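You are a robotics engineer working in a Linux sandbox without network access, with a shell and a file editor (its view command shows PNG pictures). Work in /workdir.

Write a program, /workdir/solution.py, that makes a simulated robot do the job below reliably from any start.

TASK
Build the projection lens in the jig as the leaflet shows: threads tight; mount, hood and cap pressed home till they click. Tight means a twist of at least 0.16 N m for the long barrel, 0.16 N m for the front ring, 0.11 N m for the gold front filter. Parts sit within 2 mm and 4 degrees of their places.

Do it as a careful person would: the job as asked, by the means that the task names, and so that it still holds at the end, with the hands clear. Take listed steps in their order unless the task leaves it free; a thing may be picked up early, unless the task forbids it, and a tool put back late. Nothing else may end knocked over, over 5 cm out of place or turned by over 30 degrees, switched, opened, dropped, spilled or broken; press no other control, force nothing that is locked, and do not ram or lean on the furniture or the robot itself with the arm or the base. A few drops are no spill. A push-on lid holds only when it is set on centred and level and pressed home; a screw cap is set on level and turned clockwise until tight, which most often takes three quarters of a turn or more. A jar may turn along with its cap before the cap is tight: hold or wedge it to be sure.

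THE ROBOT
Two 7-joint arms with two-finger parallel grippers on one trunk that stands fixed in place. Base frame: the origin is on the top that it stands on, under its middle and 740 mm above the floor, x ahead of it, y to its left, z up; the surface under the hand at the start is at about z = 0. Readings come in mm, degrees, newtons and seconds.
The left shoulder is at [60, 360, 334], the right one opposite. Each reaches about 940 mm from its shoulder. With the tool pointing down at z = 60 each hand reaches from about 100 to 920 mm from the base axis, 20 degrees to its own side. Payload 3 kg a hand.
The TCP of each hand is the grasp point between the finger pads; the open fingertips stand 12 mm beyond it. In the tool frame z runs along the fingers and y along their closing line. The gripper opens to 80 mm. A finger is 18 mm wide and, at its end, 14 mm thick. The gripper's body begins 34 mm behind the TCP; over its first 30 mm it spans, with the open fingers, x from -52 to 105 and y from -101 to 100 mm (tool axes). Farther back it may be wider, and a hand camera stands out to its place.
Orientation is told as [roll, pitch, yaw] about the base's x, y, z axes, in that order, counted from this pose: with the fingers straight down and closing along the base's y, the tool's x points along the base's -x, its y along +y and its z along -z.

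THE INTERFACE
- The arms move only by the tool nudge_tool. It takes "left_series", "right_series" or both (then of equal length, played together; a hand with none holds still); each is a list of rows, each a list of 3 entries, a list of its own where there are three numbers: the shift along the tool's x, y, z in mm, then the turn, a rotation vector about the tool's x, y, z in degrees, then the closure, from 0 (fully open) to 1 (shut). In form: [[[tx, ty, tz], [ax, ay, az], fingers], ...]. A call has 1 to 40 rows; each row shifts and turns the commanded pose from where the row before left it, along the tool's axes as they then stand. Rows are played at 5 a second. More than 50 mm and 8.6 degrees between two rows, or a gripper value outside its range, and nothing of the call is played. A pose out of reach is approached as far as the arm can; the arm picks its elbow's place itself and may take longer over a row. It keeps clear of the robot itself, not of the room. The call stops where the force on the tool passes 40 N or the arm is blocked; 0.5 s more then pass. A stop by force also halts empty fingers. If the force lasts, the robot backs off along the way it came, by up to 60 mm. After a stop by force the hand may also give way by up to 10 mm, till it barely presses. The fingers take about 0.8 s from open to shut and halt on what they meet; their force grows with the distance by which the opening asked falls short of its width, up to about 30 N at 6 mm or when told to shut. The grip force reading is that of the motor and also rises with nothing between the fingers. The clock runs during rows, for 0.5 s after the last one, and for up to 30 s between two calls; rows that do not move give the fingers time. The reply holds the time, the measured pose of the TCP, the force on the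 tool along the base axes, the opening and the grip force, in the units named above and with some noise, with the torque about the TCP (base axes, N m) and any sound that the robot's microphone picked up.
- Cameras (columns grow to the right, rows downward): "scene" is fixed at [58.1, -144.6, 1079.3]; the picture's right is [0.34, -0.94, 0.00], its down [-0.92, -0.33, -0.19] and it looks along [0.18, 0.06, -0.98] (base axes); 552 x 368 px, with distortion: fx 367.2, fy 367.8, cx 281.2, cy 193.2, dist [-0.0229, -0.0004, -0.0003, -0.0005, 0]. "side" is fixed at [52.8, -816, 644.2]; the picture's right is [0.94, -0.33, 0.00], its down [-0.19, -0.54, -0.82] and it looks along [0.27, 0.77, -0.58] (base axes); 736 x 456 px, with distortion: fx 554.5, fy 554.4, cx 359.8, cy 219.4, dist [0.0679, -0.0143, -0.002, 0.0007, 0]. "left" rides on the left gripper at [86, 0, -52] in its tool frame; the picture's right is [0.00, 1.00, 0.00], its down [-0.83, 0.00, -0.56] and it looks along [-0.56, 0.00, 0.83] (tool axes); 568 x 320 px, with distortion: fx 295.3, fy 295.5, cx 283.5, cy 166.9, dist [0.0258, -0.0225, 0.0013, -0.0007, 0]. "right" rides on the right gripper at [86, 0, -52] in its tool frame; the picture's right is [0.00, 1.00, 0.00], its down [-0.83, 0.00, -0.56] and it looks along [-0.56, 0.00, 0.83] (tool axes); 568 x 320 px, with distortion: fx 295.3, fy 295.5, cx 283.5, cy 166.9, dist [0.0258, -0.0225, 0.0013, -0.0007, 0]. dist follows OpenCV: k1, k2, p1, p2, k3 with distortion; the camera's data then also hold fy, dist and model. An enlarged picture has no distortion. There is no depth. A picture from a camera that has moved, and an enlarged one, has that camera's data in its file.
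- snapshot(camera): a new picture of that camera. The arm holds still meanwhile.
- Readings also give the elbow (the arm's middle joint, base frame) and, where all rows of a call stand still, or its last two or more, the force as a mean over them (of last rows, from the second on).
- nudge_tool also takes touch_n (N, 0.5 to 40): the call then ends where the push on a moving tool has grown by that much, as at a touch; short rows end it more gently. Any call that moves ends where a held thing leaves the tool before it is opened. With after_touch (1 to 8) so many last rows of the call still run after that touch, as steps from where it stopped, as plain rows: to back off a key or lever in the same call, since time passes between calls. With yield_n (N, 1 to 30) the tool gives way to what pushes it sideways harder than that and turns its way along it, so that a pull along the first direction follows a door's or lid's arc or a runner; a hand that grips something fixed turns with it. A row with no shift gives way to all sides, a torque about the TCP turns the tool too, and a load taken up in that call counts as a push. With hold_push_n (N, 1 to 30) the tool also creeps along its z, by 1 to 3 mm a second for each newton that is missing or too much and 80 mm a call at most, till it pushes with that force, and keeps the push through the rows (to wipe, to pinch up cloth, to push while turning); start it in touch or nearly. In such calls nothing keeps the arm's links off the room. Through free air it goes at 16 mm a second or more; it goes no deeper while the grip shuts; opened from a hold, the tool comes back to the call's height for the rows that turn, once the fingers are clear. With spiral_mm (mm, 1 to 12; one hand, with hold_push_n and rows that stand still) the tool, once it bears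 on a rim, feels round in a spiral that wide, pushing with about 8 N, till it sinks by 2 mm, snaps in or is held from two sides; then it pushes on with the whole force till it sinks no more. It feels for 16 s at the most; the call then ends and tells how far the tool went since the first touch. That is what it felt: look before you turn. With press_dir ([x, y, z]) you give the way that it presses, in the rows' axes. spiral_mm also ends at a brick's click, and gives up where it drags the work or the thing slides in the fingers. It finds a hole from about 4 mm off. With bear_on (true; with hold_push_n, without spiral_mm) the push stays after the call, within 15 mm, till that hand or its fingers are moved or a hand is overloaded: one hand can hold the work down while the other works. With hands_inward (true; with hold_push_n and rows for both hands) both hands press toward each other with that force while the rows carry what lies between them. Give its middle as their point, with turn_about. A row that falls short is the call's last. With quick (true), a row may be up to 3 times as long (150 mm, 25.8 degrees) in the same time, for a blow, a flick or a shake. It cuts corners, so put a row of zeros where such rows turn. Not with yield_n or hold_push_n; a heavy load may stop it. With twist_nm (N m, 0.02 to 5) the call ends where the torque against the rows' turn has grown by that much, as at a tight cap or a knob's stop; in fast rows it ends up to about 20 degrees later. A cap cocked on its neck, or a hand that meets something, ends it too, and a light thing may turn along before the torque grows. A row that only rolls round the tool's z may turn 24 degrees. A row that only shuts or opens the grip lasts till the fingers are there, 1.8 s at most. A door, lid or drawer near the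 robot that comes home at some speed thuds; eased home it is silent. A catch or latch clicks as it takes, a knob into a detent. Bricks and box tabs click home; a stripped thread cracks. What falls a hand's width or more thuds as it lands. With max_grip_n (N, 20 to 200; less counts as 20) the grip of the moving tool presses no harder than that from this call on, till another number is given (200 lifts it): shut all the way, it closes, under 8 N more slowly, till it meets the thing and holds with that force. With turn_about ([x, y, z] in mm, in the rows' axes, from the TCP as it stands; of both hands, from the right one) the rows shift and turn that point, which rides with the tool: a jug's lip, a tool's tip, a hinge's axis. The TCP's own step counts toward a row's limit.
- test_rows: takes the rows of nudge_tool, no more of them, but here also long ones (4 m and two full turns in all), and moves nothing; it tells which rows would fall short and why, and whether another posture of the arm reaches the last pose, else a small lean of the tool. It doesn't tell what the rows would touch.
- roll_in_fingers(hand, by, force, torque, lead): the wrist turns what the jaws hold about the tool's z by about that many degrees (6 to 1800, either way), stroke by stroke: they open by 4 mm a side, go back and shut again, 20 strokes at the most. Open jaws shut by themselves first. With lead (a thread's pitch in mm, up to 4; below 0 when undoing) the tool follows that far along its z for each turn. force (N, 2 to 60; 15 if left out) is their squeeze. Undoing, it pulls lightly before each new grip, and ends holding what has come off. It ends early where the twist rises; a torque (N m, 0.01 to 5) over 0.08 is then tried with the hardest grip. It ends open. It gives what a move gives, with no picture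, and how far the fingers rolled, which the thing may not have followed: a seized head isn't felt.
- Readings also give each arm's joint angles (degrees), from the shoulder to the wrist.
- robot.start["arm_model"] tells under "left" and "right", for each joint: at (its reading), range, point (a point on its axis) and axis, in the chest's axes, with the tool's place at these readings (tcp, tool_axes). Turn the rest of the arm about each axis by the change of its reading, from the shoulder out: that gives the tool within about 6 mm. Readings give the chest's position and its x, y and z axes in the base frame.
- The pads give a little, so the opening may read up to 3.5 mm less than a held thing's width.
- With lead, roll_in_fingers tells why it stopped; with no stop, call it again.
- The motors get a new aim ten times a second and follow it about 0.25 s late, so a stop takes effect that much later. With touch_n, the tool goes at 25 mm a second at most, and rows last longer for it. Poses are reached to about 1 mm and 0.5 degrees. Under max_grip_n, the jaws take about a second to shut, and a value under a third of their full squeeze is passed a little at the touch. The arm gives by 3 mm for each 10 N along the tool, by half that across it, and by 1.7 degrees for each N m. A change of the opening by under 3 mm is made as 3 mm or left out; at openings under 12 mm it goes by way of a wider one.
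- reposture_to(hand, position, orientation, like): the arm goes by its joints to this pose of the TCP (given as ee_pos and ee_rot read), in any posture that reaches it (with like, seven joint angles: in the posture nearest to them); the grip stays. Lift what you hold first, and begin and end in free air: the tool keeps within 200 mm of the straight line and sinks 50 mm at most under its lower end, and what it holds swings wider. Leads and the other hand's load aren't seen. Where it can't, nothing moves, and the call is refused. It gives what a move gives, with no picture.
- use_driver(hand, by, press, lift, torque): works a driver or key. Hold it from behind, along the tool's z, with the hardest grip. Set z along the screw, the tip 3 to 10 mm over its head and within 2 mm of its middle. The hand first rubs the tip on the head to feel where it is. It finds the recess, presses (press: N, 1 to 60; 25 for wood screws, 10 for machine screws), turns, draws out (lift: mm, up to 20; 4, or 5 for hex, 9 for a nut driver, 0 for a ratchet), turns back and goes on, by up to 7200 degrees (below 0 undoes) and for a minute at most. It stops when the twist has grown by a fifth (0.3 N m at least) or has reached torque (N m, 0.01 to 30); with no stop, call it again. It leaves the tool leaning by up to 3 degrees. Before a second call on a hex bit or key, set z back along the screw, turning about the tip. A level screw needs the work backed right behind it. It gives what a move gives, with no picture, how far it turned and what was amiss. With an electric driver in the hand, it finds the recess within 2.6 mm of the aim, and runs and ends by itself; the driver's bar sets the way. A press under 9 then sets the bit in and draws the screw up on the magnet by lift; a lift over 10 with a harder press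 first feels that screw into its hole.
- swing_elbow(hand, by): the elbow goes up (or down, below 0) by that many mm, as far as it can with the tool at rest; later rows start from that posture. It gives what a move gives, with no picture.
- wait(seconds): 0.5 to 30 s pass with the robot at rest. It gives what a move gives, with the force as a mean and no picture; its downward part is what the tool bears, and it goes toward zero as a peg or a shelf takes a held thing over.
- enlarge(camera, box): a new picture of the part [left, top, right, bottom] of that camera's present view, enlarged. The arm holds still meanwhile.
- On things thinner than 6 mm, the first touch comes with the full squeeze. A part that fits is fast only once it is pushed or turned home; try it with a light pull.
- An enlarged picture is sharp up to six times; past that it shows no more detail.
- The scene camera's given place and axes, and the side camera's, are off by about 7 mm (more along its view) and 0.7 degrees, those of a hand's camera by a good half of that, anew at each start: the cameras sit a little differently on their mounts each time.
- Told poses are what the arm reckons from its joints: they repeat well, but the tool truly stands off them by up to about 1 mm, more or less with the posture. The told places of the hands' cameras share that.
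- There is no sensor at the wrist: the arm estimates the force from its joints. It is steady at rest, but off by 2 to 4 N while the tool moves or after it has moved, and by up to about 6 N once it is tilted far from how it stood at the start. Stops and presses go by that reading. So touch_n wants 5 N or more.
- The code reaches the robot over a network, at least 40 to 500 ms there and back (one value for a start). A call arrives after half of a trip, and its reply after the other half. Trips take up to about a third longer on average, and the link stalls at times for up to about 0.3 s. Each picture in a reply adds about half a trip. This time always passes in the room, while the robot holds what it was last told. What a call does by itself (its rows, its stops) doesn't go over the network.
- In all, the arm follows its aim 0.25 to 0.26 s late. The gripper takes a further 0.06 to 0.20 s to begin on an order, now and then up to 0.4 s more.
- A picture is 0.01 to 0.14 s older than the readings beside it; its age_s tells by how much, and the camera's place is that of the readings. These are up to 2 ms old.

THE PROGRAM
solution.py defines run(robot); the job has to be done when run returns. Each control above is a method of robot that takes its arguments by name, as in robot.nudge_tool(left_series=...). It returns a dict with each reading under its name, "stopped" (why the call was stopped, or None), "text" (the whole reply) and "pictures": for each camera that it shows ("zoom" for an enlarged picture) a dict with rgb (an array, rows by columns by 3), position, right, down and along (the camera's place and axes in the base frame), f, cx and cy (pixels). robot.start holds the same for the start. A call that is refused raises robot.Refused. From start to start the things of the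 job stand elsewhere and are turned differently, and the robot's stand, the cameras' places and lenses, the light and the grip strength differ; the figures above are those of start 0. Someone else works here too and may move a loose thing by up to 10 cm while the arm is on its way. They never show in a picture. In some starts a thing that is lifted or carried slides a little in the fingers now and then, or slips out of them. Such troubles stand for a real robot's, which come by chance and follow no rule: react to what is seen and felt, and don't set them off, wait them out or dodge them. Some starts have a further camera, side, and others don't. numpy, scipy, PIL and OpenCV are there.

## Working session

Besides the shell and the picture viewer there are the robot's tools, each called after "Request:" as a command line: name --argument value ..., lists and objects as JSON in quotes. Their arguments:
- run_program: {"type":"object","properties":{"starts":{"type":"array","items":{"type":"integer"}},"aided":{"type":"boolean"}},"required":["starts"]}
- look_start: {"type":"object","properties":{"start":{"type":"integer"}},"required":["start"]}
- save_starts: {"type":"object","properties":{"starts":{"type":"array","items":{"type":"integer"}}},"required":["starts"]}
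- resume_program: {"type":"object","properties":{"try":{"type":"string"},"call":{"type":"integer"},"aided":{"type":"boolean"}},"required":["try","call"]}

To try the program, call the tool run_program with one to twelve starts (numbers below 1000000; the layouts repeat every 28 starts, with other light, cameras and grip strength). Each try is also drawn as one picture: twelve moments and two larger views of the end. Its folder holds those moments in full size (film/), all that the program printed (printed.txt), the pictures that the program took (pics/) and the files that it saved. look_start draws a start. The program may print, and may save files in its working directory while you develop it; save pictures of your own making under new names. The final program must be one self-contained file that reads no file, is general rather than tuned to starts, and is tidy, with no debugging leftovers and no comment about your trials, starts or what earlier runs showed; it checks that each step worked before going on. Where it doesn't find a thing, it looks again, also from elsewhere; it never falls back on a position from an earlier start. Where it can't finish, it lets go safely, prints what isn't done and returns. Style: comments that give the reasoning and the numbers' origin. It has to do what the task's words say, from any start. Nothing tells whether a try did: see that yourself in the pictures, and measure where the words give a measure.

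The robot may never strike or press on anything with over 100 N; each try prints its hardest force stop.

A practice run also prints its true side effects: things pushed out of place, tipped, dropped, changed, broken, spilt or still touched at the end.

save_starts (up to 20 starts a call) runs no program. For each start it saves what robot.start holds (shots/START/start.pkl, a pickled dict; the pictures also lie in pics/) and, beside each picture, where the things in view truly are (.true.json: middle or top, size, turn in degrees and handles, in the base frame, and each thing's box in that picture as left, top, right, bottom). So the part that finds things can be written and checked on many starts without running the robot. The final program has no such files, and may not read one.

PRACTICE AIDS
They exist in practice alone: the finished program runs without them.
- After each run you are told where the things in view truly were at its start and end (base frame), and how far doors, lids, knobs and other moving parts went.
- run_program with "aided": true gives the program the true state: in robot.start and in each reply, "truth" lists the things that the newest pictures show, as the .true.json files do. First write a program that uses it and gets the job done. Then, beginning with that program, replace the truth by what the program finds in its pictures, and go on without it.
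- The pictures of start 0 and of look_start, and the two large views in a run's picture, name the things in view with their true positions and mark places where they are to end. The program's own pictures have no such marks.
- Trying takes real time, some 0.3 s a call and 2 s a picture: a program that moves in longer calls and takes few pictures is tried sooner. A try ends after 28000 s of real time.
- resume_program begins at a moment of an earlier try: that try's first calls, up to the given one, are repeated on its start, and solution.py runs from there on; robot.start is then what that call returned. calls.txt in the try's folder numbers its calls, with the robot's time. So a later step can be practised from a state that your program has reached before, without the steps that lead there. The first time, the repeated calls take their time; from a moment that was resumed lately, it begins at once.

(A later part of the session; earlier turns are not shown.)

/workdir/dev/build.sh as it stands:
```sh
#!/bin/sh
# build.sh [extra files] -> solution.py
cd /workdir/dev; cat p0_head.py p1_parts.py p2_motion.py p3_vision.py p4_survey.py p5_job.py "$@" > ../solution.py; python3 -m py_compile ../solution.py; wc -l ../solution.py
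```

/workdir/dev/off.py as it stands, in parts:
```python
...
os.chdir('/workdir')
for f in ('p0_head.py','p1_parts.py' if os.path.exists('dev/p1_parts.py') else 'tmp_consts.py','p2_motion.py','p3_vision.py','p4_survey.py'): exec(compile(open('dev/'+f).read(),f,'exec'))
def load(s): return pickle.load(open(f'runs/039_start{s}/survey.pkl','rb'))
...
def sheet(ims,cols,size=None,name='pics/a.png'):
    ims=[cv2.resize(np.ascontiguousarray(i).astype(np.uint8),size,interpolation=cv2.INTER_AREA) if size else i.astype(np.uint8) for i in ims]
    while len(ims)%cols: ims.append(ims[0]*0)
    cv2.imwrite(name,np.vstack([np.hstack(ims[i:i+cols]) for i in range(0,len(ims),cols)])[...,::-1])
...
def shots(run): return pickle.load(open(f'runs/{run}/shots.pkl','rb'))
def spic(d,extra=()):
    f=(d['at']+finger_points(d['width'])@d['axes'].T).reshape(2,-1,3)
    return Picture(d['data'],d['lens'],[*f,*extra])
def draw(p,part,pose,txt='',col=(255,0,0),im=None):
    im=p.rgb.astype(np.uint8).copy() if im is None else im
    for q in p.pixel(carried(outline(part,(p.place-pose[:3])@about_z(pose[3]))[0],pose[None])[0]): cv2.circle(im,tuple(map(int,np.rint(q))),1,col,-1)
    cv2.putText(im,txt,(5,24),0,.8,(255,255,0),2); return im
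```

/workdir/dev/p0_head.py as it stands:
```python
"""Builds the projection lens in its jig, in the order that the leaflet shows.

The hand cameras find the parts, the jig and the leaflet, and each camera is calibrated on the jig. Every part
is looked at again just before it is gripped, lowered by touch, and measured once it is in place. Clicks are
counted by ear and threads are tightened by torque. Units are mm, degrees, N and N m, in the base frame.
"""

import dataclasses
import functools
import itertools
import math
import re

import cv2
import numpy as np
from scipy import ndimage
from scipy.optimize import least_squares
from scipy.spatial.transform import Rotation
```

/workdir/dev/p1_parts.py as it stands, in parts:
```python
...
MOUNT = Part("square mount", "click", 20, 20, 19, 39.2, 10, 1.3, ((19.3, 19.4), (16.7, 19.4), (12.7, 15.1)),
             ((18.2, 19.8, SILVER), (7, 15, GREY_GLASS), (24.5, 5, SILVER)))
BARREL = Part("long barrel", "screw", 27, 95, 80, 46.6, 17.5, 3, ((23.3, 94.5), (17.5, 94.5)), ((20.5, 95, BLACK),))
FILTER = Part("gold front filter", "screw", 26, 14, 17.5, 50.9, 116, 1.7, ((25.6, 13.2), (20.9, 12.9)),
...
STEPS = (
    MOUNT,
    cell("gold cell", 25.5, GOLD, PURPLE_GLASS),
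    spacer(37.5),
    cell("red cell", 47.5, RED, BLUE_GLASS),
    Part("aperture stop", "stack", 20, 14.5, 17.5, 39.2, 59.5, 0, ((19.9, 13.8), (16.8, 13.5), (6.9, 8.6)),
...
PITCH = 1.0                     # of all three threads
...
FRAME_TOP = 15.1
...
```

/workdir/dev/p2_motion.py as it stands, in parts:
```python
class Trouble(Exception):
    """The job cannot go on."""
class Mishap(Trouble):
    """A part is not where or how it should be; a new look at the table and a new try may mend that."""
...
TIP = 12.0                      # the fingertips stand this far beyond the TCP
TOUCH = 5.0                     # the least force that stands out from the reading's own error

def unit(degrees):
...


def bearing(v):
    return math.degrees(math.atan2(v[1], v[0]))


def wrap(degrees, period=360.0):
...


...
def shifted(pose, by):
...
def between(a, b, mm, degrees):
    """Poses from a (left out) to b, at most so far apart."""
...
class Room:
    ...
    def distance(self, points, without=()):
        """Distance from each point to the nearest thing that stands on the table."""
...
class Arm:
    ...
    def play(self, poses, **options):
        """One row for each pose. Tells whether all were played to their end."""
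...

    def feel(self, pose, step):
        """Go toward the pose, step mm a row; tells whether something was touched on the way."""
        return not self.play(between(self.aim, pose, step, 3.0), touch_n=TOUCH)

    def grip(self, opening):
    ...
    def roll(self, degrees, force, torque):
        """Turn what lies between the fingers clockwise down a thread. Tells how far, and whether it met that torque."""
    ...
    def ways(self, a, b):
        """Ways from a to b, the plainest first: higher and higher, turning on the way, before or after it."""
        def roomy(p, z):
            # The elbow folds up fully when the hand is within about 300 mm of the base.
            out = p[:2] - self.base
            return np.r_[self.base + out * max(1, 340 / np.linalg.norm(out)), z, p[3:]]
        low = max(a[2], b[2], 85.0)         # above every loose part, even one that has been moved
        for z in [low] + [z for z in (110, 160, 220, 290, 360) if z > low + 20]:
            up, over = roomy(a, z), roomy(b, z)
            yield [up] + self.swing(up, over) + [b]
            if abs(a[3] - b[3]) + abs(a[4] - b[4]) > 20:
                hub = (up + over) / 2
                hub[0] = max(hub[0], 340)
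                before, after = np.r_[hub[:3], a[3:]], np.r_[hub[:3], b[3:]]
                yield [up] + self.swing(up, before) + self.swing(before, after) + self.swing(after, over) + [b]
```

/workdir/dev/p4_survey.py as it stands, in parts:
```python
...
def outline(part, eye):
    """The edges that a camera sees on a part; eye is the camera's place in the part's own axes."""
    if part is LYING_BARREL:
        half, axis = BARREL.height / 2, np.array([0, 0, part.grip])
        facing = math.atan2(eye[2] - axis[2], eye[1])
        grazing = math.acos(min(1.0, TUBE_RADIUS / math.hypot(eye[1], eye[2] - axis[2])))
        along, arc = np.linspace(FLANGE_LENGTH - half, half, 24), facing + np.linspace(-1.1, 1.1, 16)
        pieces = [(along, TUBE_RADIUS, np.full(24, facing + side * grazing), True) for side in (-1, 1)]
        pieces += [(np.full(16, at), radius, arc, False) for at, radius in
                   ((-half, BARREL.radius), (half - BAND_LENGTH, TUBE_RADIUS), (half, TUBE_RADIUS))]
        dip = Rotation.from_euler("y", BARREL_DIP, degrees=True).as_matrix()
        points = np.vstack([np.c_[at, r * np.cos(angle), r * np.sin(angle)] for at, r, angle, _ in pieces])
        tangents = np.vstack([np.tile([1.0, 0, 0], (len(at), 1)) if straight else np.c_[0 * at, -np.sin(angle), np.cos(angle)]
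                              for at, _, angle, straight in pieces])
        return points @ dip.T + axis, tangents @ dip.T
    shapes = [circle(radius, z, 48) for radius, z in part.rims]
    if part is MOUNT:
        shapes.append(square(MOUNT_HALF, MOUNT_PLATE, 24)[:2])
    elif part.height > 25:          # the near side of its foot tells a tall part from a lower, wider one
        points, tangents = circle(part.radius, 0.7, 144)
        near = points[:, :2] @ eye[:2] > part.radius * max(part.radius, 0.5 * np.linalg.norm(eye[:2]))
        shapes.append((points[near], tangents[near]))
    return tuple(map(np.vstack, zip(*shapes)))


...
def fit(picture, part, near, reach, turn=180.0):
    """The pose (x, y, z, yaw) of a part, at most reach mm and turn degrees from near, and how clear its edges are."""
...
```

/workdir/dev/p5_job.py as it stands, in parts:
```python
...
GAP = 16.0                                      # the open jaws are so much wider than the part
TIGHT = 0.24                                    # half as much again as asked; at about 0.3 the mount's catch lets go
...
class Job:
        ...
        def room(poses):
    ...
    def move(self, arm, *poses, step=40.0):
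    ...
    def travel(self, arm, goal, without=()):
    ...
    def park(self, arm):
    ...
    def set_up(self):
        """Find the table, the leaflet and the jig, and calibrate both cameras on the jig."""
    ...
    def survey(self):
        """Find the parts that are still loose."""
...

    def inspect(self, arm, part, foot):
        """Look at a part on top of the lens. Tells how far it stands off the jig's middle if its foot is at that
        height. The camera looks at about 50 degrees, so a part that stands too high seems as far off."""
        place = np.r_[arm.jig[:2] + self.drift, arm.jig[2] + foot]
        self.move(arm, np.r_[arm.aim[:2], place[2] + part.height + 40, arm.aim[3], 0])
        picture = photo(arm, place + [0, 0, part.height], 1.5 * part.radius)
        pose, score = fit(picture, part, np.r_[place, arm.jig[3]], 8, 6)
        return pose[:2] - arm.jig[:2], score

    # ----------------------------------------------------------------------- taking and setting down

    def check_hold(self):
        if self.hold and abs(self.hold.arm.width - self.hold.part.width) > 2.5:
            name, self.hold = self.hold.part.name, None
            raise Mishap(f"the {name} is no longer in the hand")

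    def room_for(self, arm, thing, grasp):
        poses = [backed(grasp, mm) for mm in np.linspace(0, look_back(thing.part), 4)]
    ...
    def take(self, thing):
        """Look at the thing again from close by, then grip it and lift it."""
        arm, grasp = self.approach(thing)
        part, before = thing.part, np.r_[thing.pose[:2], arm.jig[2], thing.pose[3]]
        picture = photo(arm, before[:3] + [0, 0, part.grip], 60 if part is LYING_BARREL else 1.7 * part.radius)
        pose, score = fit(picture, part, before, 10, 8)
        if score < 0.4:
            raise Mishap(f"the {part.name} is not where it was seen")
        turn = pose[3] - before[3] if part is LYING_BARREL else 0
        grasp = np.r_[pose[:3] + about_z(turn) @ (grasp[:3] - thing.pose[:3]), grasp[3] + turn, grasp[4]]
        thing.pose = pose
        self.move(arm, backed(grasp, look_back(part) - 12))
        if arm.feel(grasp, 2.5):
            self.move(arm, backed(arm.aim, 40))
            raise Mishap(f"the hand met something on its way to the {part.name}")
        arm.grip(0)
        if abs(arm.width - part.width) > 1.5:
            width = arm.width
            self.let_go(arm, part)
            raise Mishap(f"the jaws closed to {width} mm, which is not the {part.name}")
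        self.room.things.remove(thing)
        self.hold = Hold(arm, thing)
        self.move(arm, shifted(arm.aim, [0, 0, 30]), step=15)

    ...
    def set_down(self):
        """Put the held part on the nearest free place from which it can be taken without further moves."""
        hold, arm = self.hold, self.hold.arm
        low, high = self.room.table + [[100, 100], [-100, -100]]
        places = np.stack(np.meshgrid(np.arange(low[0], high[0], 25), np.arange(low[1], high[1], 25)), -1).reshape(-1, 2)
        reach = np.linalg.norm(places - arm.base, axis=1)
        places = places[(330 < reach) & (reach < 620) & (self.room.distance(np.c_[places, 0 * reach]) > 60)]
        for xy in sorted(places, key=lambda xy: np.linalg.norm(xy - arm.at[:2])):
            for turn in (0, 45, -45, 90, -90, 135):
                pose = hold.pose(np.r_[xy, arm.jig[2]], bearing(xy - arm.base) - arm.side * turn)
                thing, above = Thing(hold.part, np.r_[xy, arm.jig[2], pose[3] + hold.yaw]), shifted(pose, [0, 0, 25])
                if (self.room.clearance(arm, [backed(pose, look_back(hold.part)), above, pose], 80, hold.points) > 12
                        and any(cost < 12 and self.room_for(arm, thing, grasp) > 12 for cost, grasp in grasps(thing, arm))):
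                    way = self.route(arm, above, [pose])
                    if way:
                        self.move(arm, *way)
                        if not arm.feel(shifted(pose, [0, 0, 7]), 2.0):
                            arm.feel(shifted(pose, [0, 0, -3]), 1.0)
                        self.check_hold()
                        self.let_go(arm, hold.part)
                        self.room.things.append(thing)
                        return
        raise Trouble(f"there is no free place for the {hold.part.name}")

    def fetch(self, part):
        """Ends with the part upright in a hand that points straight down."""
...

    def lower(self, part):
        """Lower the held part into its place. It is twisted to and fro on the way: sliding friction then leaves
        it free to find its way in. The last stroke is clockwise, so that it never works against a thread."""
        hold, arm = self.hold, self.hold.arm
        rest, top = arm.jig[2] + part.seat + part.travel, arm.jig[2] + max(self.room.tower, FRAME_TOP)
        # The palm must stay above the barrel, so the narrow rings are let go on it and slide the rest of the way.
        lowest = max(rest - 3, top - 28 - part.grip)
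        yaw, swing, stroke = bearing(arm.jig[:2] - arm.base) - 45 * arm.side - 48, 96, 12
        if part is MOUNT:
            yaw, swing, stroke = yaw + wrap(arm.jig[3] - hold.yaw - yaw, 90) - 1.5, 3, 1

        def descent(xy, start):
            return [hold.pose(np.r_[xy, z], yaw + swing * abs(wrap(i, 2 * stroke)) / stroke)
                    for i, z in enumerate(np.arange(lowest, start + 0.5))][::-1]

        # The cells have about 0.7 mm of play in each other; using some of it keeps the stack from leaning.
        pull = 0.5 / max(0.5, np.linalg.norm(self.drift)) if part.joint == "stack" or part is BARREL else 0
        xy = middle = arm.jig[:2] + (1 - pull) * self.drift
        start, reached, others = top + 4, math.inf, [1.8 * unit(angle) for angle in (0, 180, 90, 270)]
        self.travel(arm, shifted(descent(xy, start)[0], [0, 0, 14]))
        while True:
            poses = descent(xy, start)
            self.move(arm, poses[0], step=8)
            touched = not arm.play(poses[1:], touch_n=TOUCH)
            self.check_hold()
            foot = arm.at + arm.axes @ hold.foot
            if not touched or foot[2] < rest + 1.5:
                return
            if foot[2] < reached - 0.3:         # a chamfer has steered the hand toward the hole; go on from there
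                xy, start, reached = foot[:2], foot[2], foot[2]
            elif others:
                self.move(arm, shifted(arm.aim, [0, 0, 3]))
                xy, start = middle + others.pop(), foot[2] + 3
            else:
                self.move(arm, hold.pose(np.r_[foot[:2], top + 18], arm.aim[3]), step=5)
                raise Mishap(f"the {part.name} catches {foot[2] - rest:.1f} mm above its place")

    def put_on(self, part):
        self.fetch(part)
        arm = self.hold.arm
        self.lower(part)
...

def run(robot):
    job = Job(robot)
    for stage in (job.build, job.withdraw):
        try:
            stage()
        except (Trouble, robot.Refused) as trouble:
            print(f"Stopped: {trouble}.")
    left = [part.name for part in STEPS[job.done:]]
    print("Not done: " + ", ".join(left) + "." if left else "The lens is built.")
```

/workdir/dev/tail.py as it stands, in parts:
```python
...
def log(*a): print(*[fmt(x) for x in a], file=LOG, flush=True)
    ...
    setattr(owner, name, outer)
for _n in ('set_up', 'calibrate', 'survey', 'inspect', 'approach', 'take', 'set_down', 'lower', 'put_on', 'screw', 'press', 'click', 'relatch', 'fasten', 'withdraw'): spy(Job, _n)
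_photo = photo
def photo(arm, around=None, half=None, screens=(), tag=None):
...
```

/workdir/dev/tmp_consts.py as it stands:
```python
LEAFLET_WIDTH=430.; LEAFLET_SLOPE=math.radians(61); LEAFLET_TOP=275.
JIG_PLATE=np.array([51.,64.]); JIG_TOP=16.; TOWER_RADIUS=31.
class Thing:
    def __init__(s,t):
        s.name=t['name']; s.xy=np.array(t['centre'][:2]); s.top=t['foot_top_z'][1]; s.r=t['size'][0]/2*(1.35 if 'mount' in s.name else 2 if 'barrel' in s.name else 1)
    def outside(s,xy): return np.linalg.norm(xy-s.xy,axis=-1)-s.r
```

```bash
cd /workdir; cat > t17.py <<'E'
exec(open('dev/off.py').read())
ims=[]
for r in ('043_start110','043_start114'):
    S=shots(r)
    for d in S:
        if d['tag']=='inspect' and d['placed']==9:
            p=spic(d); pose,s=fit(p,BARREL,np.r_[d['around'][:2],d['around'][2]-95,0],8,6); ims.append(draw(p,BARREL,pose,'%.2f'%s))
    d=[d for d in S if d['tag']=='take'][-1]
    p=spic(d); pose,s=fit(p,BARREL,np.r_[d['around'][:2],0,0],8,6); ims.append(draw(p,BARREL,pose,'%.2f'%s))
sheet(ims,2,(710,400))
E
python3 t17.py
```

```text
(no output)
```

View /workdir/pics/a.png

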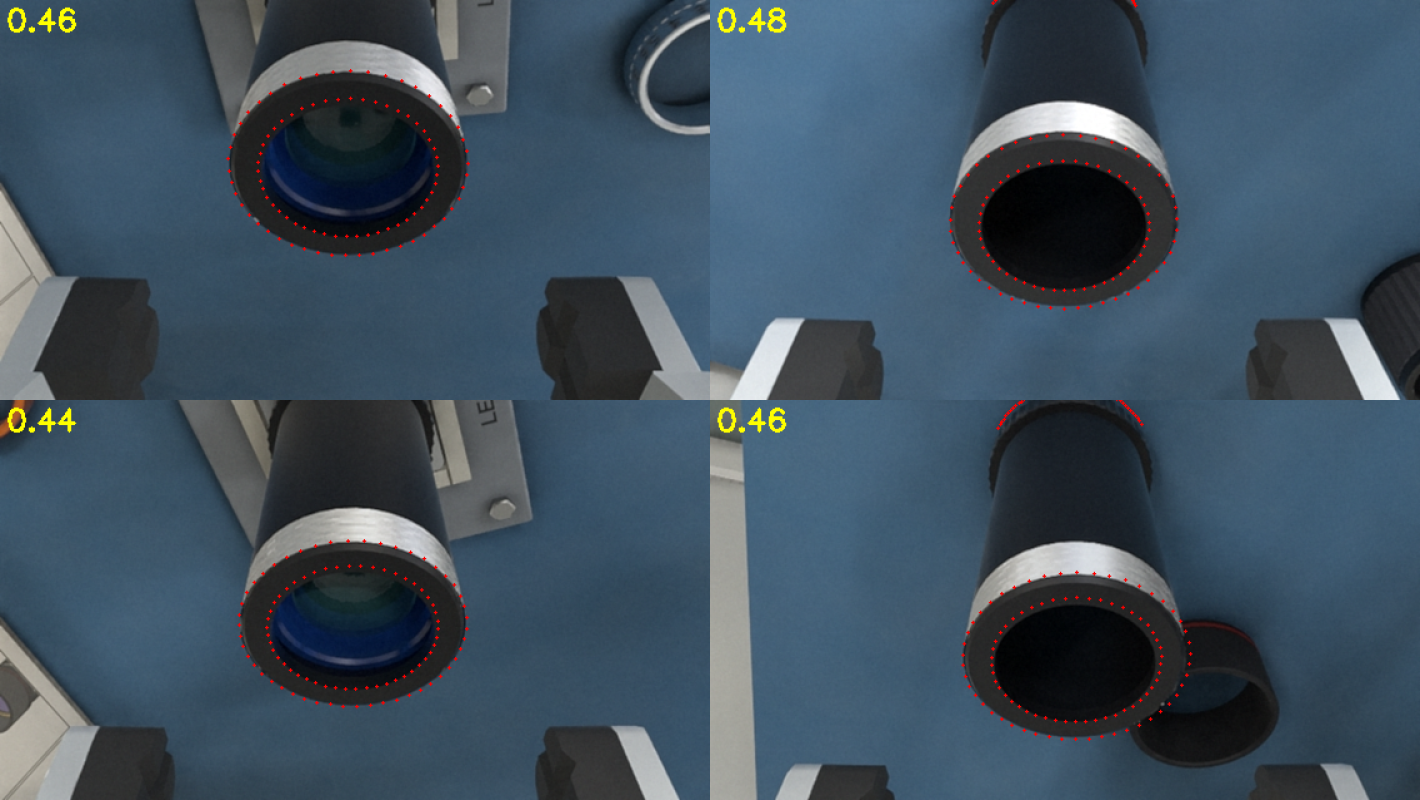

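```bash
cd /workdir; cat > t17.py <<'E'
exec(open('dev/off.py').read())
P=[]
for r in ('043_start110','043_start111','043_start114'):
    S=shots(r)
    for d in S:
        if d['tag']=='inspect' and d['placed']==9: P.append((spic(d),np.r_[d['around'][:2],d['around'][2]-95,0]))
    d=[d for d in S if d['tag']=='take'][-1]
    P.append((spic(d),np.r_[d['around'][:2],d['jig'][2],0]))
def part(v): return dataclasses.replace(BARREL,height=25,rims=((v[0],v[1]),(v[2],v[3])))
def sc(v): return np.mean([fit(p,part(v),n,4,6)[1] for p,n in P])
v=np.array([23.1,94.4,16.5,95.0]); best=sc(v)
for step in (.4,.2,.1):
    for it in range(2):
        for i in (0,1,2):
            for s in (-1,1):
                w=v.copy(); w[i]+=s*step; c=sc(w)
                if c>best: v,best=w,c
    print(v,best)
for p,n in P: print(np.round(fit(p,part(v),n,4,6)[0]-n,1), round(fit(p,part(v),n,4,6)[1],2), round(fit(p,dataclasses.replace(part(v),height=95),n,4,6)[1],2))
E
python3 t17.py
```

```text
[23.1 94.  16.9 95. ] 0.8492948127753862
[23.1 94.  16.7 95. ] 0.8546008420337993
[23.2 93.9 16.7 95. ] 0.8558536851463147
[ 0.8 -0.9  0.   0. ] 0.82 0.55
[0.2 1.4 0.  0. ] 0.88 0.59
[2.5 2.5 0.  0. ] 0.83 0.56
[-1.6  0.7  0.   0. ] 0.89 0.71
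[2.2 2.1 0.  0. ] 0.83 0.55
[-2.1  1.4  0.   0. ] 0.87 0.69
```

```bash
cd /workdir; python3 - <<'E'
import re
def sub(f,a,b,n=1):
    s=open(f).read(); assert s.count(a)>=1,(f,a); open(f,'w').write(s.replace(a,b) if n==0 else s.replace(a,b,n))
sub('dev/p1_parts.py','((23.3, 94.5), (17.5, 94.5))','((23.2, 93.9), (16.7, 95))')
sub('dev/p4_survey.py','elif part.height > 25:          #','elif 25 < part.height < 50:     #')
sub('dev/p2_motion.py','''    def feel(self, pose, step):
        """Go toward the pose, step mm a row; tells whether something was touched on the way."""
        return not self.play(between(self.aim, pose, step, 3.0), touch_n=TOUCH)''','''    def feel(self, pose, step, force):
        """Go toward the pose, step mm a row; tells whether something was touched on the way."""
        return not self.play(between(self.aim, pose, step, 3.0), touch_n=force)''')
sub('dev/p2_motion.py','''TOUCH = 5.0                     # the least force that stands out from the reading's own error''','''TOUCH = 5.0                     # the least force that stands out from the reading's own error, though not always
BUMP = 10.0                     # a force that this error does not reach''')
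s=open('dev/p2_motion.py').read()
a=s.index('        low = max(a[2], b[2], 85.0)')
s=s[:a]+'''        # The lowest of these heights is above every loose part, even one that has been moved.
        for z_a, z_b in dict.fromkeys((max(a[2], z), max(b[2], z)) for z in (85, 110, 160, 220, 290, 360)):
            up, over = roomy(a, z_a), roomy(b, z_b)
            yield [up] + self.swing(up, over) + [b]
            if abs(a[3] - b[3]) + abs(a[4] - b[4]) > 20:
                hub = (up + over) / 2
                hub[0] = max(hub[0], 340)
                before, after = np.r_[hub[:3], a[3:]], np.r_[hub[:3], b[3:]]
                yield [up] + self.swing(up, before) + self.swing(before, after) + self.swing(after, over) + [b]
'''
open('dev/p2_motion.py','w').write(s)
f='dev/p5_job.py'
sub(f,'if arm.feel(grasp, 2.5):','if arm.feel(grasp, 2.5, BUMP):')
sub(f,'''if not arm.feel(shifted(pose, [0, 0, 7]), 2.0):
                            arm.feel(shifted(pose, [0, 0, -3]), 1.0)''','''if not arm.feel(shifted(pose, [0, 0, 7]), 2.0, BUMP):
                            arm.feel(shifted(pose, [0, 0, -3]), 1.0, TOUCH)''')
sub(f,'''places = places[(330 < reach) & (reach < 620) & (self.room.distance(np.c_[places, 0 * reach]) > 60)]''',
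'''# Nearer to the trunk than x = 280, the arm's links meet the robot itself.
        places = places[(330 < reach) & (reach < 620) & (places[:, 0] > 280) & (self.room.distance(np.c_[places, 0 * reach]) > 60)]''')
s=open(f).read()
a=s.index('    def lower(self, part):'); b=s.index('def run(robot):')
s=s[:a]+'''    def lower(self, part):
        """Lower the held part into its place. It is twisted to and fro on the way: sliding friction then leaves
        it free to find its way in. The last stroke is clockwise, so that it never works against a thread."""
        hold, arm = self.hold, self.hold.arm
        axis, rest, top = arm.jig[:2], arm.jig[2] + part.seat + part.travel, arm.jig[2] + max(self.room.tower, FRAME_TOP)
        if part.joint == "screw":
            # A thread pulls its part to the middle. A hand that still held it would lever the mount out of its catch.
            lowest = min(rest + 2, (rest + top) / 2)
        else:
            # The palm must stay above the barrel, so the narrow rings are let go on it and slide the rest of the way.
            lowest = max(rest - 3, top - 28 - part.grip)
        yaw, swing, stroke = bearing(axis - arm.base) - 45 * arm.side - 48, 96, 12
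        if part is MOUNT:
            yaw, swing, stroke = yaw + wrap(arm.jig[3] - hold.yaw - yaw, 90) - 1.5, 3, 1

        def descent(off, start):
            # The cells have about 0.7 mm of play in each other. Each is drawn to the axis as it sinks in, or that would add up.
            shares = [(z, np.interp(z, [rest, max(rest + 1, min(start, top))], [0, 1])) for z in np.arange(lowest, start + 0.5)]
            return [hold.pose(np.r_[axis + share * off, z], yaw + swing * abs(wrap(i, 2 * stroke)) / stroke)
                    for i, (z, share) in enumerate(shares)][::-1]

        off, start, reached = self.drift, top + 4, math.inf
        others = [self.drift + 1.8 * unit(angle) for angle in (0, 180, 90, 270)]
        self.travel(arm, shifted(descent(off, start)[0], [0, 0, 14]))
        while True:
            poses = descent(off, start)
            self.move(arm, poses[0], step=8)
            touched = not arm.play(poses[1:], touch_n=TOUCH)
            self.check_hold()
            foot = arm.at + arm.axes @ hold.foot
            if not touched or foot[2] < max(rest + 1.5, lowest + 1):
                return
            if foot[2] < reached - 0.3:         # a chamfer has steered the hand toward the hole; go on from there
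                off, start, reached = foot[:2] - axis, foot[2], foot[2]
            elif others:
                self.move(arm, shifted(arm.aim, [0, 0, 3]))
                off, start = others.pop(), foot[2] + 3
            else:
                self.move(arm, hold.pose(np.r_[foot[:2], top + 18], arm.aim[3]), step=5)
                raise Mishap(f"the {part.name} catches {foot[2] - rest:.1f} mm above its place")

    def put_on(self, part):
        self.fetch(part)
        arm = self.hold.arm
        self.lower(part)
        self.hold = None
        arm.grip(part.width + GAP)
        self.placed.append(part)
        top = BARREL if part.joint == "slide" else part
        if not self.inspect(arm, top, top.seat + (part.travel if top is part else 0)):
            raise Trouble(f"the {part.name} is not seated")

    # ----------------------------------------------------------------------- fastening

    def over_lens(self, arm, z):
        return np.r_[arm.jig[:2] + self.drift, arm.jig[2] + z, arm.aim[3], 0]

    def screw(self, arm, part):
        """Turn the part with a light grip until it has twice in a row refused to follow a firm twist."""
        rolled = firm = 0
        for _ in range(16):
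            self.move(arm, self.over_lens(arm, part.seat + part.grip + 2), step=15)
            turned, met = arm.roll(720, 6, TIGHT)
            arm.grip(part.width + GAP)
            rolled += turned
            firm = firm + 1 if met and turned < 30 else 0
            if firm == 2:
                return
            if rolled > 360 * (part.travel / PITCH + 4):
                break
        raise Trouble(f"the {part.name} does not come tight")

    def press(self, arm, start, limit):
        """Press straight down from that pose, step by step, until a catch clicks or the force is at the limit."""
        clicks, idle = self.robot.clicks, arm.force[2]
        # Under load the arm yields outward too, by about an eighth of what it yields upward.
        way = np.r_[-0.12 * unit(bearing(start[:2] - arm.base)), -1]
        for depth in np.arange(1.3, 20, 1.3):
            if not arm.play([shifted(start, depth * way)]) or self.robot.clicks > clicks or arm.force[2] - idle > limit:
                break
        self.move(arm, shifted(start, [0, 0, min(0.0, arm.at[2] - start[2])]), step=4)

    def thumb(self, arm, part):
        """Press on the part's rim with both fingertips, which bear more force than a grip does."""
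        top = part.seat + 1.5 + part.height + TIP
        self.move(arm, self.over_lens(arm, top + 8))
        arm.grip(2 * part.rims[0][0] - 16)
        self.move(arm, self.over_lens(arm, top + 1), step=5)
        self.press(arm, arm.aim, 33)
        self.move(arm, self.over_lens(arm, top + 8))
        arm.grip(part.width + GAP)

    def lift_and_press(self, arm, part):
        """A catch that has sprung only takes again once it has been lifted by 3 mm. The mount's pocket is 5 mm deep."""
        self.move(arm, self.over_lens(arm, part.seat + 1 + part.grip), step=15)
        arm.grip(0)
        start, z = arm.aim, arm.at[2]
        for lift in range(2, 8):
            arm.play([shifted(start, [0, 0, lift])])
            if arm.at[2] - z > 3:
                break
        self.press(arm, shifted(start, [0, 0, 2]), 25)
        arm.grip(part.width + GAP)

    def latch(self, arm, fresh):
        """Go on until every catch in the lens has been heard to click and not to spring since. A twist or a
        sideways load on the tall lens easily springs the mount's catch. fresh: the top part is yet to be pressed home."""
        top = [part for part in self.placed if part.joint != "slide"][-1]
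        wanted = sum(part.joint == "click" for part in self.placed)
        for remedy in [self.thumb] * fresh + [self.lift_and_press, self.thumb] * 8:
            if self.robot.clicks >= wanted:
                return
            remedy(arm, top)
        if self.robot.clicks < wanted:
            raise Trouble("a catch does not click")

    def fasten(self, part):
        arm = self.working
        if part.joint == "screw":
            self.screw(arm, part)
        if part.joint != "stack":               # loose cells are no handle to lift the mount by
            self.latch(arm, part.joint == "click")
        if part.travel and not self.inspect(arm, part, part.seat):
            raise Trouble(f"the {part.name} is not home")

    # ----------------------------------------------------------------------- the whole

    def build(self):
        self.set_up()
        surveyed = False
        for part in STEPS:
            for self.tries in range(8):
                try:
                    if self.hold:
                        self.set_down()
                    if not surveyed:
                        self.survey()
                        surveyed = True
                    if len(self.placed) == self.done:
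                        self.put_on(part)
                    self.fasten(part)
                    break
                except Mishap as mishap:
                    print(f"{mishap}; looking again")
                    surveyed = False
            else:
                raise Trouble(f"the {part.name} could not be put on")
            self.done += 1

    def withdraw(self):
        if self.hold:
            self.set_down()
        if self.working:
            self.park(self.working)


'''+s[b:]
a=s.index('    def inspect(self, arm, part, foot):'); b=s.index('    # ----------------------------------------------------------------------- taking')
s=s[:a]+'''    def inspect(self, arm, part, foot):
        """Whether the part stands on top of the lens with its foot at that height. The camera looks down at
        about 50 degrees, so a part that stands too high seems nearly as far off the axis."""
        place = arm.jig[:3] + [0, 0, foot]
        self.room.tower = foot + part.height
        self.move(arm, np.r_[arm.aim[:2], place[2] + part.height + 40, arm.aim[3], 0])
        picture = photo(arm, place + [0, 0, part.height], 1.5 * part.radius)
        pose, score = fit(picture, part, np.r_[place, arm.jig[3]], 8, 6)
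        off = pose[:2] - arm.jig[:2]
        if score < 0.45 or np.linalg.norm(off) > 2.8:
            return False
        self.drift = 0.6 * off                  # the picture and the place where it was let go are about equally sure
        return True

'''+s[b:]
open(f,'w').write(s)
sub('dev/tail.py',"'press', 'click', 'relatch', ","'thumb', 'lift_and_press', ")
E
dev/build.sh tail.py
```

```text
1292 ../solution.py
```

Request:
run_program --starts '[116,117,118,119]' --aided true

```text
start 116: the program ran to its end; ended at 1194 s after 1123 calls; force stops 0; side effects: none; picture: runs/044_start116/film.png
truly, at the start (base frame, mm): gold lens cell middle [292.0, 384.0, 8.0], turned -88.0 degrees; spacer ring middle [361.0, 271.0, 7.0], turned 135.0 degrees; red lens cell middle [329.0, -128.0, 8.0], turned 174.0 degrees; aperture stop middle [255.0, 59.0, 7.0], turned 134.0 degrees; green lens cell middle [350.0, 177.0, 8.0], turned 80.0 degrees; spacer ring middle [465.0, 77.0, 7.0], turned -150.0 degrees; blue lens cell middle [104.0, 160.0, 8.0], turned -92.0 degrees; aperture ring middle [222.0, 203.0, 8.0], turned -171.0 degrees; orange trim ring middle [389.0, -219.0, 6.0], turned 148.0 degrees; ribbed focus ring middle [507.0, -30.0, 22.0], turned -56.0 degrees; square lens mount middle [210.0, -66.0, 10.0], turned 91.0 degrees; long barrel middle [623.0, -316.0, 25.0], turned -176.0 degrees; front ring middle [288.0, -213.0, 10.0], turned -137.0 degrees; gold front filter middle [395.0, -325.0, 7.0], turned 138.0 degrees; lens hood middle [489.0, -149.0, 14.0], turned -174.0 degrees; white lens cap middle [173.0, -201.0, 8.0], turned 36.0 degrees
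truly, at the end (base frame, mm): gold lens cell middle [390.0, -19.0, 34.0], turned -161.0 degrees; spacer ring middle [391.0, -20.0, 88.0], turned 50.0 degrees; red lens cell middle [390.0, -20.0, 56.0], turned 120.0 degrees; aperture stop middle [391.0, -20.0, 66.0], turned 102.0 degrees; green lens cell middle [391.0, -20.0, 77.0], turned 19.0 degrees; spacer ring middle [390.0, -19.0, 45.0], turned 169.0 degrees; blue lens cell middle [391.0, -20.0, 99.0], turned -179.0 degrees; aperture ring middle [391.0, -19.0, 35.0], turned 109.0 degrees; orange trim ring middle [391.0, -19.0, 49.0], turned 175.0 degrees; ribbed focus ring middle [391.0, -19.0, 76.0], turned -19.0 degrees; square lens mount middle [390.0, -20.0, 20.0], turned 0.0 degrees; long barrel middle [390.0, -20.0, 65.0], turned -146.0 degrees; front ring middle [288.0, -213.0, 10.0], turned -137.0 degrees; gold front filter middle [395.0, -325.0, 7.0], turned 138.0 degrees; lens hood middle [489.0, -149.0, 14.0], turned -174.0 degrees; white lens cap middle [173.0, -201.0, 8.0], turned 36.0 degrees
the long barrel is not where it was seen; looking again
the orange trim ring catches 59.9 mm above its place; looking again
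Stopped: a catch does not click.
Not done: focus ring, front ring, gold front filter, lens hood, white cap.
calls 1123 time 1193.6

start 117: the program ran to its end; ended at 1286 s after 868 calls; force stops 0; side effects: none; picture: runs/044_start117/film.png
truly, at the start (base frame, mm): gold lens cell middle [229.0, -87.0, 8.0], turned -90.0 degrees; spacer ring middle [562.0, 160.0, 7.0], turned 148.0 degrees; red lens cell middle [430.0, 59.0, 8.0], turned 163.0 degrees; aperture stop middle [375.0, -4.0, 7.0], turned 90.0 degrees; green lens cell middle [523.0, 35.0, 8.0], turned 75.0 degrees; spacer ring middle [349.0, 310.0, 7.0], turned -61.0 degrees; blue lens cell middle [191.0, -150.0, 8.0], turned -160.0 degrees; aperture ring middle [520.0, -321.0, 8.0], turned 0.0 degrees; orange trim ring middle [269.0, -203.0, 6.0], turned -150.0 degrees; ribbed focus ring middle [503.0, -149.0, 22.0], turned -88.0 degrees; square lens mount middle [314.0, 176.0, 10.0], turned -9.0 degrees; long barrel middle [550.0, -536.0, 25.0], turned -131.0 degrees; front ring middle [451.0, -503.0, 10.0], turned -92.0 degrees; gold front filter middle [285.0, -371.0, 7.0], turned -166.0 degrees; lens hood middle [432.0, -339.0, 14.0], turned 39.0 degrees; white lens cap middle [328.0, -467.0, 8.0], turned -133.0 degrees
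truly, at the end (base frame, mm): gold lens cell middle [390.0, -120.0, 34.0], turned -136.0 degrees; spacer ring middle [390.0, -120.0, 45.0], turned 71.0 degrees; red lens cell middle [390.0, -119.0, 56.0], turned 111.0 degrees; aperture stop middle [390.0, -120.0, 67.0], turned 50.0 degrees; green lens cell middle [390.0, -120.0, 77.0], turned -57.0 degrees; spacer ring middle [390.0, -120.0, 88.0], turned -138.0 degrees; blue lens cell middle [390.0, -120.0, 99.0], turned -168.0 degrees; aperture ring middle [390.0, -120.0, 35.0], turned -7.0 degrees; orange trim ring middle [390.0, -120.0, 49.0], turned -178.0 degrees; ribbed focus ring middle [390.0, -120.0, 76.0], turned -175.0 degrees; square lens mount middle [390.0, -120.0, 20.0], turned -90.0 degrees; long barrel middle [390.0, -120.0, 65.0], turned -139.0 degrees; front ring middle [390.0, -120.0, 109.0], turned -88.0 degrees; gold front filter middle [390.0, -120.0, 123.0], turned 167.0 degrees; lens hood middle [390.0, -120.0, 134.0], turned 31.0 degrees; white lens cap middle [390.0, -120.0, 149.0], turned -119.0 degrees
The lens is built.
calls 868 time 1285.7

start 118: the program ran to its end; ended at 4813 s after 12674 calls; force stops 0; side effects: pl focus is still touched; picture: runs/044_start118/film.png
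truly, at the start (base frame, mm): gold lens cell middle [244.0, 8.0, 8.0], turned 155.0 degrees; spacer ring middle [103.0, 158.0, 7.0], turned 28.0 degrees; red lens cell middle [436.0, 188.0, 8.0], turned 126.0 degrees; aperture stop middle [465.0, 43.0, 7.0], turned 97.0 degrees; green lens cell middle [506.0, 120.0, 8.0], turned 15.0 degrees; spacer ring middle [499.0, -80.0, 7.0], turned -110.0 degrees; blue lens cell middle [396.0, 85.0, 8.0], turned -2.0 degrees; aperture ring middle [489.0, -233.0, 8.0], turned -24.0 degrees; orange trim ring middle [466.0, -455.0, 6.0], turned 12.0 degrees; ribbed focus ring middle [183.0, -244.0, 22.0], turned 20.0 degrees; square lens mount middle [259.0, -99.0, 10.0], turned -20.0 degrees; long barrel middle [458.0, -359.0, 25.0], turned -153.0 degrees; front ring middle [319.0, -248.0, 10.0], turned -82.0 degrees; gold front filter middle [329.0, -331.0, 7.0], turned -124.0 degrees; lens hood middle [496.0, -538.0, 14.0], turned -4.0 degrees; white lens cap middle [349.0, -476.0, 8.0], turned 153.0 degrees
truly, at the end (base frame, mm): gold lens cell middle [390.0, -119.0, 34.0], turned 87.0 degrees; red lens cell middle [390.0, -120.0, 56.0], turned 63.0 degrees; aperture stop middle [390.0, -119.0, 66.0], turned 48.0 degrees; green lens cell middle [390.0, -119.0, 77.0], turned -67.0 degrees; spacer ring middle [390.0, -119.0, 45.0], turned -44.0 degrees; blue lens cell middle [390.0, -119.0, 99.0], turned -59.0 degrees; aperture ring middle [390.0, -120.0, 35.0], turned 12.0 degrees; orange trim ring middle [389.0, -119.0, 49.0], turned -15.0 degrees; ribbed focus ring middle [183.0, -244.0, 51.0], turned 18.0 degrees; square lens mount middle [390.0, -120.0, 20.0], turned -90.0 degrees; long barrel middle [390.0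, -120.0, 65.0], turned 99.0 degrees; front ring middle [319.0, -248.0, 10.0], turned -82.0 degrees; gold front filter middle [329.0, -331.0, 7.0], turned -124.0 degrees; lens hood middle [496.0, -538.0, 14.0], turned -4.0 degrees; white lens cap middle [349.0, -476.0, 8.0], turned 153.0 degrees
the gold cell is not where it was seen; looking again
the orange trim ring catches 69.7 mm above its place; looking again
Stopped: there is no free place for the focus ring.
Stopped: there is no free place for the focus ring.
Not done: focus ring, front ring, gold front filter, lens hood, white cap.
calls 12674 time 1063.7

start 119: the program ran to its end; ended at 1162 s after 776 calls; force stops 0; side effects: none; picture: runs/044_start119/film.png
truly, at the start (base frame, mm): gold lens cell middle [329.0, 108.0, 8.0], turned -12.0 degrees; spacer ring middle [420.0, 259.0, 7.0], turned -13.0 degrees; red lens cell middle [514.0, -118.0, 8.0], turned 130.0 degrees; aperture stop middle [422.0, 109.0, 7.0], turned 73.0 degrees; green lens cell middle [463.0, 367.0, 8.0], turned -39.0 degrees; spacer ring middle [150.0, -31.0, 7.0], turned -48.0 degrees; blue lens cell middle [508.0, 162.0, 8.0], turned 10.0 degrees; aperture ring middle [229.0, -22.0, 8.0], turned 94.0 degrees; orange trim ring middle [369.0, -236.0, 6.0], turned -96.0 degrees; ribbed focus ring middle [285.0, -229.0, 22.0], turned -67.0 degrees; square lens mount middle [218.0, 239.0, 10.0], turned 115.0 degrees; long barrel middle [553.0, -420.0, 25.0], turned 92.0 degrees; front ring middle [372.0, -147.0, 10.0], turned -101.0 degrees; gold front filter middle [404.0, -428.0, 7.0], turned 141.0 degrees; lens hood middle [518.0, 76.0, 14.0], turned -131.0 degrees; white lens cap middle [509.0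, -283.0, 8.0], turned 10.0 degrees
truly, at the end (base frame, mm): gold lens cell middle [389.0, -19.0, 34.0], turned -47.0 degrees; spacer ring middle [390.0, -19.0, 88.0], turned -95.0 degrees; red lens cell middle [389.0, -19.0, 56.0], turned 16.0 degrees; aperture stop middle [390.0, -19.0, 66.0], turned 11.0 degrees; green lens cell middle [390.0, -19.0, 77.0], turned -137.0 degrees; spacer ring middle [390.0, -19.0, 45.0], turned -45.0 degrees; blue lens cell middle [389.0, -19.0, 99.0], turned -96.0 degrees; aperture ring middle [390.0, -19.0, 35.0], turned 35.0 degrees; orange trim ring middle [369.0, -236.0, 6.0], turned -96.0 degrees; ribbed focus ring middle [285.0, -229.0, 22.0], turned -67.0 degrees; square lens mount middle [390.0, -20.0, 20.0], turned 0.0 degrees; long barrel middle [390.0, -20.0, 65.0], turned -165.0 degrees; front ring middle [372.0, -147.0, 10.0], turned -101.0 degrees; gold front filter middle [404.0, -428.0, 7.0], turned 141.0 degrees; lens hood middle [518.0, 76.0, 14.0], turned -131.0 degrees; white lens cap middle [509.0, -283.0, 8.0], turned 10.0 degrees
the square mount catches 3.0 mm above its place; looking again
Stopped: a catch does not click.
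Not done: aperture ring, orange trim ring, focus ring, front ring, gold front filter, lens hood, white cap.
calls 776 time 1162.0
```

```bash
cd /workdir; cat > dev/cut.sh <<'E'
#!/bin/sh
# cut.sh RUN 'start pattern' [lines] : compact log from that pattern on
awk -v p="$2" '$0~p{f=1} f' runs/$1/log.txt | grep -v "test:\|things (" | sed "s/stopped in row//; s/the force on the tool.*/force/; s/{.touch_n.: \([0-9]*\).0}/tch\1/; s/^ *//; s/ yaw.*tilt/ tilt/; s/ t[0-9]* / /; s/nudg //; s/{.by.: \([0-9.]*\), .force.: \([0-9]*\), .torque.: \([0-9.]*\), .lead.: 1.0}/by\1 f\2 q\3/; s/ (\(left\|right\) hand)//; s/, / /g; s/  */ /g" | cut -c1-${4:-150} | head -${3:-40}
E
chmod +x dev/cut.sh; dev/cut.sh 044_start119 '> screw' 75
```

```text
> screw R long barrel
#461 r 4 [389.0 -19.3 98.8] [-0.1 0.2 43.1] F [0.3 0.3 1.3] T (0.00 -0.05 -0.04) w 62.80 
#462 r roll 0 by720 f6 q0.24 [389.7 -19.3 98.5] [0.0 -0.1 111.2] F [0.9 1.6 -0.9] T (-0.22 0.03 -0.06) w 46.80 112.00 HEARD pop it has come off its th
#463 r 2 [389.7 -19.3 98.5] [0.0 -0.1 111.2] F [0.2 1.3 -0.8] T (-0.19 -0.02 -0.09) w 62.80 HEARD snap 
#464 r 1 [388.8 -19.3 99.4] [0.0 -0.1 111.2] F [-0.2 2.1 0.2] T (-0.25 -0.04 -0.14) w 62.80 
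#465 r roll 0 by720 f6 q0.24 [389.7 -20.1 96.9] [0.2 0.8 -69.3] F [2.0 0.1 -0.5] T (0.07 0.09 -0.06) w 71.00 720.00 
#466 r 2 [389.7 -20.1 96.9] [0.2 0.8 -69.3] F [1.8 0.2 -0.4] T (0.06 0.07 -0.05) w 62.80 
#467 r 1 [389.0 -19.4 99.5] [0.0 0.0 -69.4] F [0.9 0.8 0.3] T (-0.03 -0.01 -0.12) w 62.80 
#468 r roll 0 by720 f6 q0.24 [389.6 -20.1 98.8] [-0.2 0.7 108.8] F [3.2 0.7 0.9] T (-0.11 0.19 -0.09) w 46.80 228.00 HEARD pop it has come off its thr
#469 r 2 [389.7 -20.1 98.7] [-0.1 0.7 108.8] F [2.7 0.7 0.7] T (-0.11 0.18 -0.08) w 62.80 
#470 r 1 [389.0 -19.2 98.6] [0.2 0.1 108.7] F [0.3 1.4 0.4] T (-0.13 -0.08 -0.08) w 62.80 
#471 r roll 0 by720 f6 q0.24 [390.0 -19.4 98.6] [-0.1 -0.1 100.9] F [0.9 0.0 -1.2] T (0.11 -0.11 0.06) w 70.60 2.00 the twist at the wrist rose to the
#472 r 2 [390.0 -19.4 98.6] [-0.1 -0.1 100.9] F [1.0 -0.2 -1.0] T (0.12 -0.10 0.06) w 62.80 
#473 r 1 [388.4 -19.8 99.4] [-0.1 -0.1 100.8] F [0.5 0.9 -1.1] T (0.01 -0.09 0.00) w 62.80 
#474 r roll 0 by720 f6 q0.24 [389.8 -19.2 99.9] [-0.3 -0.2 92.6] F [2.3 0.5 1.2] T (0.03 0.18 -0.02) w 70.60 2.00 the twist at the wrist rose to the t
#475 r 2 [389.8 -19.2 99.9] [-0.3 -0.2 92.6] F [2.5 0.3 1.1] T (0.05 0.19 -0.02) w 62.40 
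> lift_and_press R long barrel
#476 r 1 [389.0 -19.7 97.7] [-0.3 -0.2 92.6] F [1.6 0.9 1.7] T (-0.03 0.12 0.01) w 62.40 
#477 r 2 [389.2 -19.4 98.1] [0.2 0.0 92.6] F [2.6 2.2 1.8] T (-0.06 0.14 -0.09) w 46.40 
#478 r 1 [388.9 -19.7 99.2] [0.1 0.1 92.5] F [1.6 2.5 -0.9] T (-0.17 0.05 -0.13) w 46.40 
#479 r 1 [388.8 -19.3 100.1] [0.1 0.1 92.5] F [2.2 2.3 -2.7] T (-0.26 0.02 -0.16) w 46.40 
#480 r 1 [388.7 -19.4 100.7] [0.1 0.1 92.5] F [2.5 1.9 -2.9] T (-0.25 0.10 -0.18) w 46.40 
#481 r 1 [388.6 -19.4 101.4] [0.2 0.1 92.6] F [1.8 1.7 -2.6] T (-0.27 0.10 -0.18) w 46.40 
#482 r 1 [388.7 -19.8 99.1] [0.0 0.1 92.5] F [2.7 0.5 3.1] T (-0.08 -0.05 -0.15) w 46.40 
#483 r 1 [388.9 -19.6 99.0] [0.1 0.2 92.5] F [2.3 -0.2 5.9] T (-0.04 -0.03 -0.14) w 46.40 
#484 r 1 [388.7 -19.6 98.9] [0.0 0.2 92.5] F [1.8 -0.9 12.0] T (-0.08 -0.15 -0.13) w 46.00 
#485 r 1 [388.7 -19.8 98.8] [0.0 0.0 92.5] F [1.3 -0.3 14.4] T (-0.05 -0.12 -0.10) w 46.00 
#486 r 1 [388.8 -19.8 98.7] [0.0 0.0 92.5] F [0.5 -0.7 16.9] T (0.01 -0.11 -0.09) w 46.00 
#487 r 1 [389.1 -19.6 98.5] [0.1 0.0 92.5] F [-0.4 -0.8 19.5] T (-0.04 -0.14 -0.07) w 46.00 
#488 r 1 [390.1 -19.3 97.6] [0.0 -0.1 92.6] F [2.1 -0.4 21.7] T (-0.21 -0.19 0.02) w 46.00 HEARD snap 
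#489 r 2 [390.0 -19.3 97.6] [-0.1 -0.1 92.6] F [6.4 2.0 1.4] T (0.00 -0.31 0.05) w 46.00 
#490 r 2 [388.7 -19.3 98.2] [0.5 -0.1 92.6] F [-0.1 -0.4 2.3] T (0.07 -0.10 -0.04) w 62.00 
> inspect R long barrel 17.50
#491 r 2 [388.6 -19.5 151.9] [0.4 0.2 92.7] F [2.0 0.3 1.0] T (0.09 0.11 -0.17) w 62.00 
truth blue lens cell (389.00 -20.00 99.00) (91.00 108.00) tilt 0 rel [0.3 -0.7 52.9]
fit long barrel [388.3 -19.5 17.0 0.0] 0.83 misfit 0.34
< inspect True
clicks 1
> put_on aperture ring
> take <aperture ring [224.3 -23.1 0.0 0.0]>
> approach <aperture ring [224.3 -23.1 0.0 0.0]>
#494 r 9 [223.4 -23.6 56.4] [0.4 -0.1 105.1] F [1.2 2.0 0.7] T (-0.30 0.11 0.04) w 69.00 
< approach (R [224.3 -23.1 15.0 105.0 0.0])
truth aperture ring (229.00 -22.00 8.00) (0.00 16.00) tilt 0 rel [-0.0 -6.2 48.4]
fit aperture ring [227.0 -21.7 -0.5 0.0] 0.88 misfit 0.28
#496 r 1 [226.3 -21.6 44.7] [0.4 -0.1 105.0] F [0.6 0.3 1.9] T (-0.01 0.07 0.05) w 69.00 
#497 r 12 tch10 [226.3 -21.8 15.1] [-0.1 0.0 105.0] F [2.5 0.5 0.6] T (-0.13 0.18 0.01) w 69.00 
#498 r 2 [226.3 -21.8 15.4] [-0.1 0.0 105.0] F [2.2 0.9 0.9] T (-0.13 0.14 0.00) w 53.00 
#499 r 2 [226.6 -21.8 45.4] [-0.1 0.0 105.0] F [2.3 0.4 1.5] T (0.08 0.13 -0.01) w 53.00 
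hold [0.0 -0.0 15.9] -105.00 0
truth aperture ring (227.00 -23.00 38.00) (30.00 46.00) tilt 0 rel [1.3 -0.1 7.4]
> lower aperture ring
#502 r 12 [388.8 -19.5 146.1] [0.0 -0.1 50.9] F [0.9 0.7 -2.3] T (0.04 -0.02 0.06) w 53.00 
truth aperture ring (388.00 -20.00 139.00) (131.00 147.00) tilt 0 rel [0.9 0.3 7.1]
#504 r 2 [387.7 -20.1 132.8] [0.1 -0.1 51.0] F [-0.7 -1.3 1.1] T (0.18 -0.12 0.04) w 53.00 
#505 r 40 tch5 [389.3 -19.4 125.4] [0.0 0.1 110.5] F [0.9 -0.3 2.3] T (0.07 -0.05 0.02) w 53.00 HEARD pop 9: force
#506 r 1 [389.4 -19.3 125.3] [0.0 0.1 107.2] F [0.8 0.0 2.9] T (0.02 -0.09 -0.06) w 53.00 
#507 r 40 tch5 [389.1 -19.4 110.8] [0.2 -0.2 56.9] F [2.0 0.0 1.0] T (-0.02 -0.11 -0.01) w 53.00 16: force
#508 r 1 [389.5 -19.4 110.6] [-0.2 0.2 58.7] F [2.5 -1.0 0.4] T (0.07 0.00 0.01) w 53.00 
#509 r 26 tch5 [388.6 -19.3 85.1] [0.0 0.0 42.8] F [2.7 -1.1 0.9] T (0.25 -0.03 0.01) w 53.00 
#510 r 2 [388.8 -19.5 85.0] [0.3 -0.3 42.9] F [1.6 -0.5 1.7] T (0.14 -0.04 0.00) w 69.00 
> inspect R long barrel 17.50
#511 r 2 [388.3 -19.0 152.1] [0.3 -0.4 42.9] F [2.5 0.6 -0.4] T (0.03 0.08 -0.14) w 69.00 
truth blue lens cell (391.00 -20.00 101.00) (92.00 109.00) tilt 0 rel [-0.9 -2.8 51.1]
fit long barrel [389.5 -18.3 17.0 0.0] 0.74 misfit 0.32
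< inspect True
> fasten aperture ring
> lift_and_press R long barrel
#513 r 4 [388.5 -19.5 98.0] [-0.1 0.0 42.9] F [0.9 2.0 2.1] T (-0.08 0.02 0.12) w 69.00 
#514 r 2 [388.7 -19.1 98.2] [0.0 0.0 42.9] F [0.7 0.7 2.0] T (0.05 0.00 0.10) w 46.80 
#515 r 1 [388.5 -19.5 98.6] [-0.1 0.0 42.9] F [0.7 0.9 -2.3] T (0.02 -0.03 0.10) w 46.80 
#516 r 1 [388.9 -19.5 99.8] [-0.1 0.0 42.9] F [1.1 0.7 -3.1] T (0.02 0.03 0.03) w 46.80 
#517 r 1 [388.8 -19.5 100.7] [-0.1 0.0 42.9] F [1.1 0.2 -3.1] T (0.07 0.02 -0.01) w 46.80 
#518 r 1 [388.7 -19.4 101.6] [0.0 0.0 42.9] F [1.1 0.7 -3.5] T (0.02 0.05 -0.01) w 46.80 
#519 r 1 [388.7 -19.4 98.2] [-0.1 -0.1 43.0] F [1.4 -0.3 -1.0] T (0.14 -0.06 0.12) w 46.80 
```

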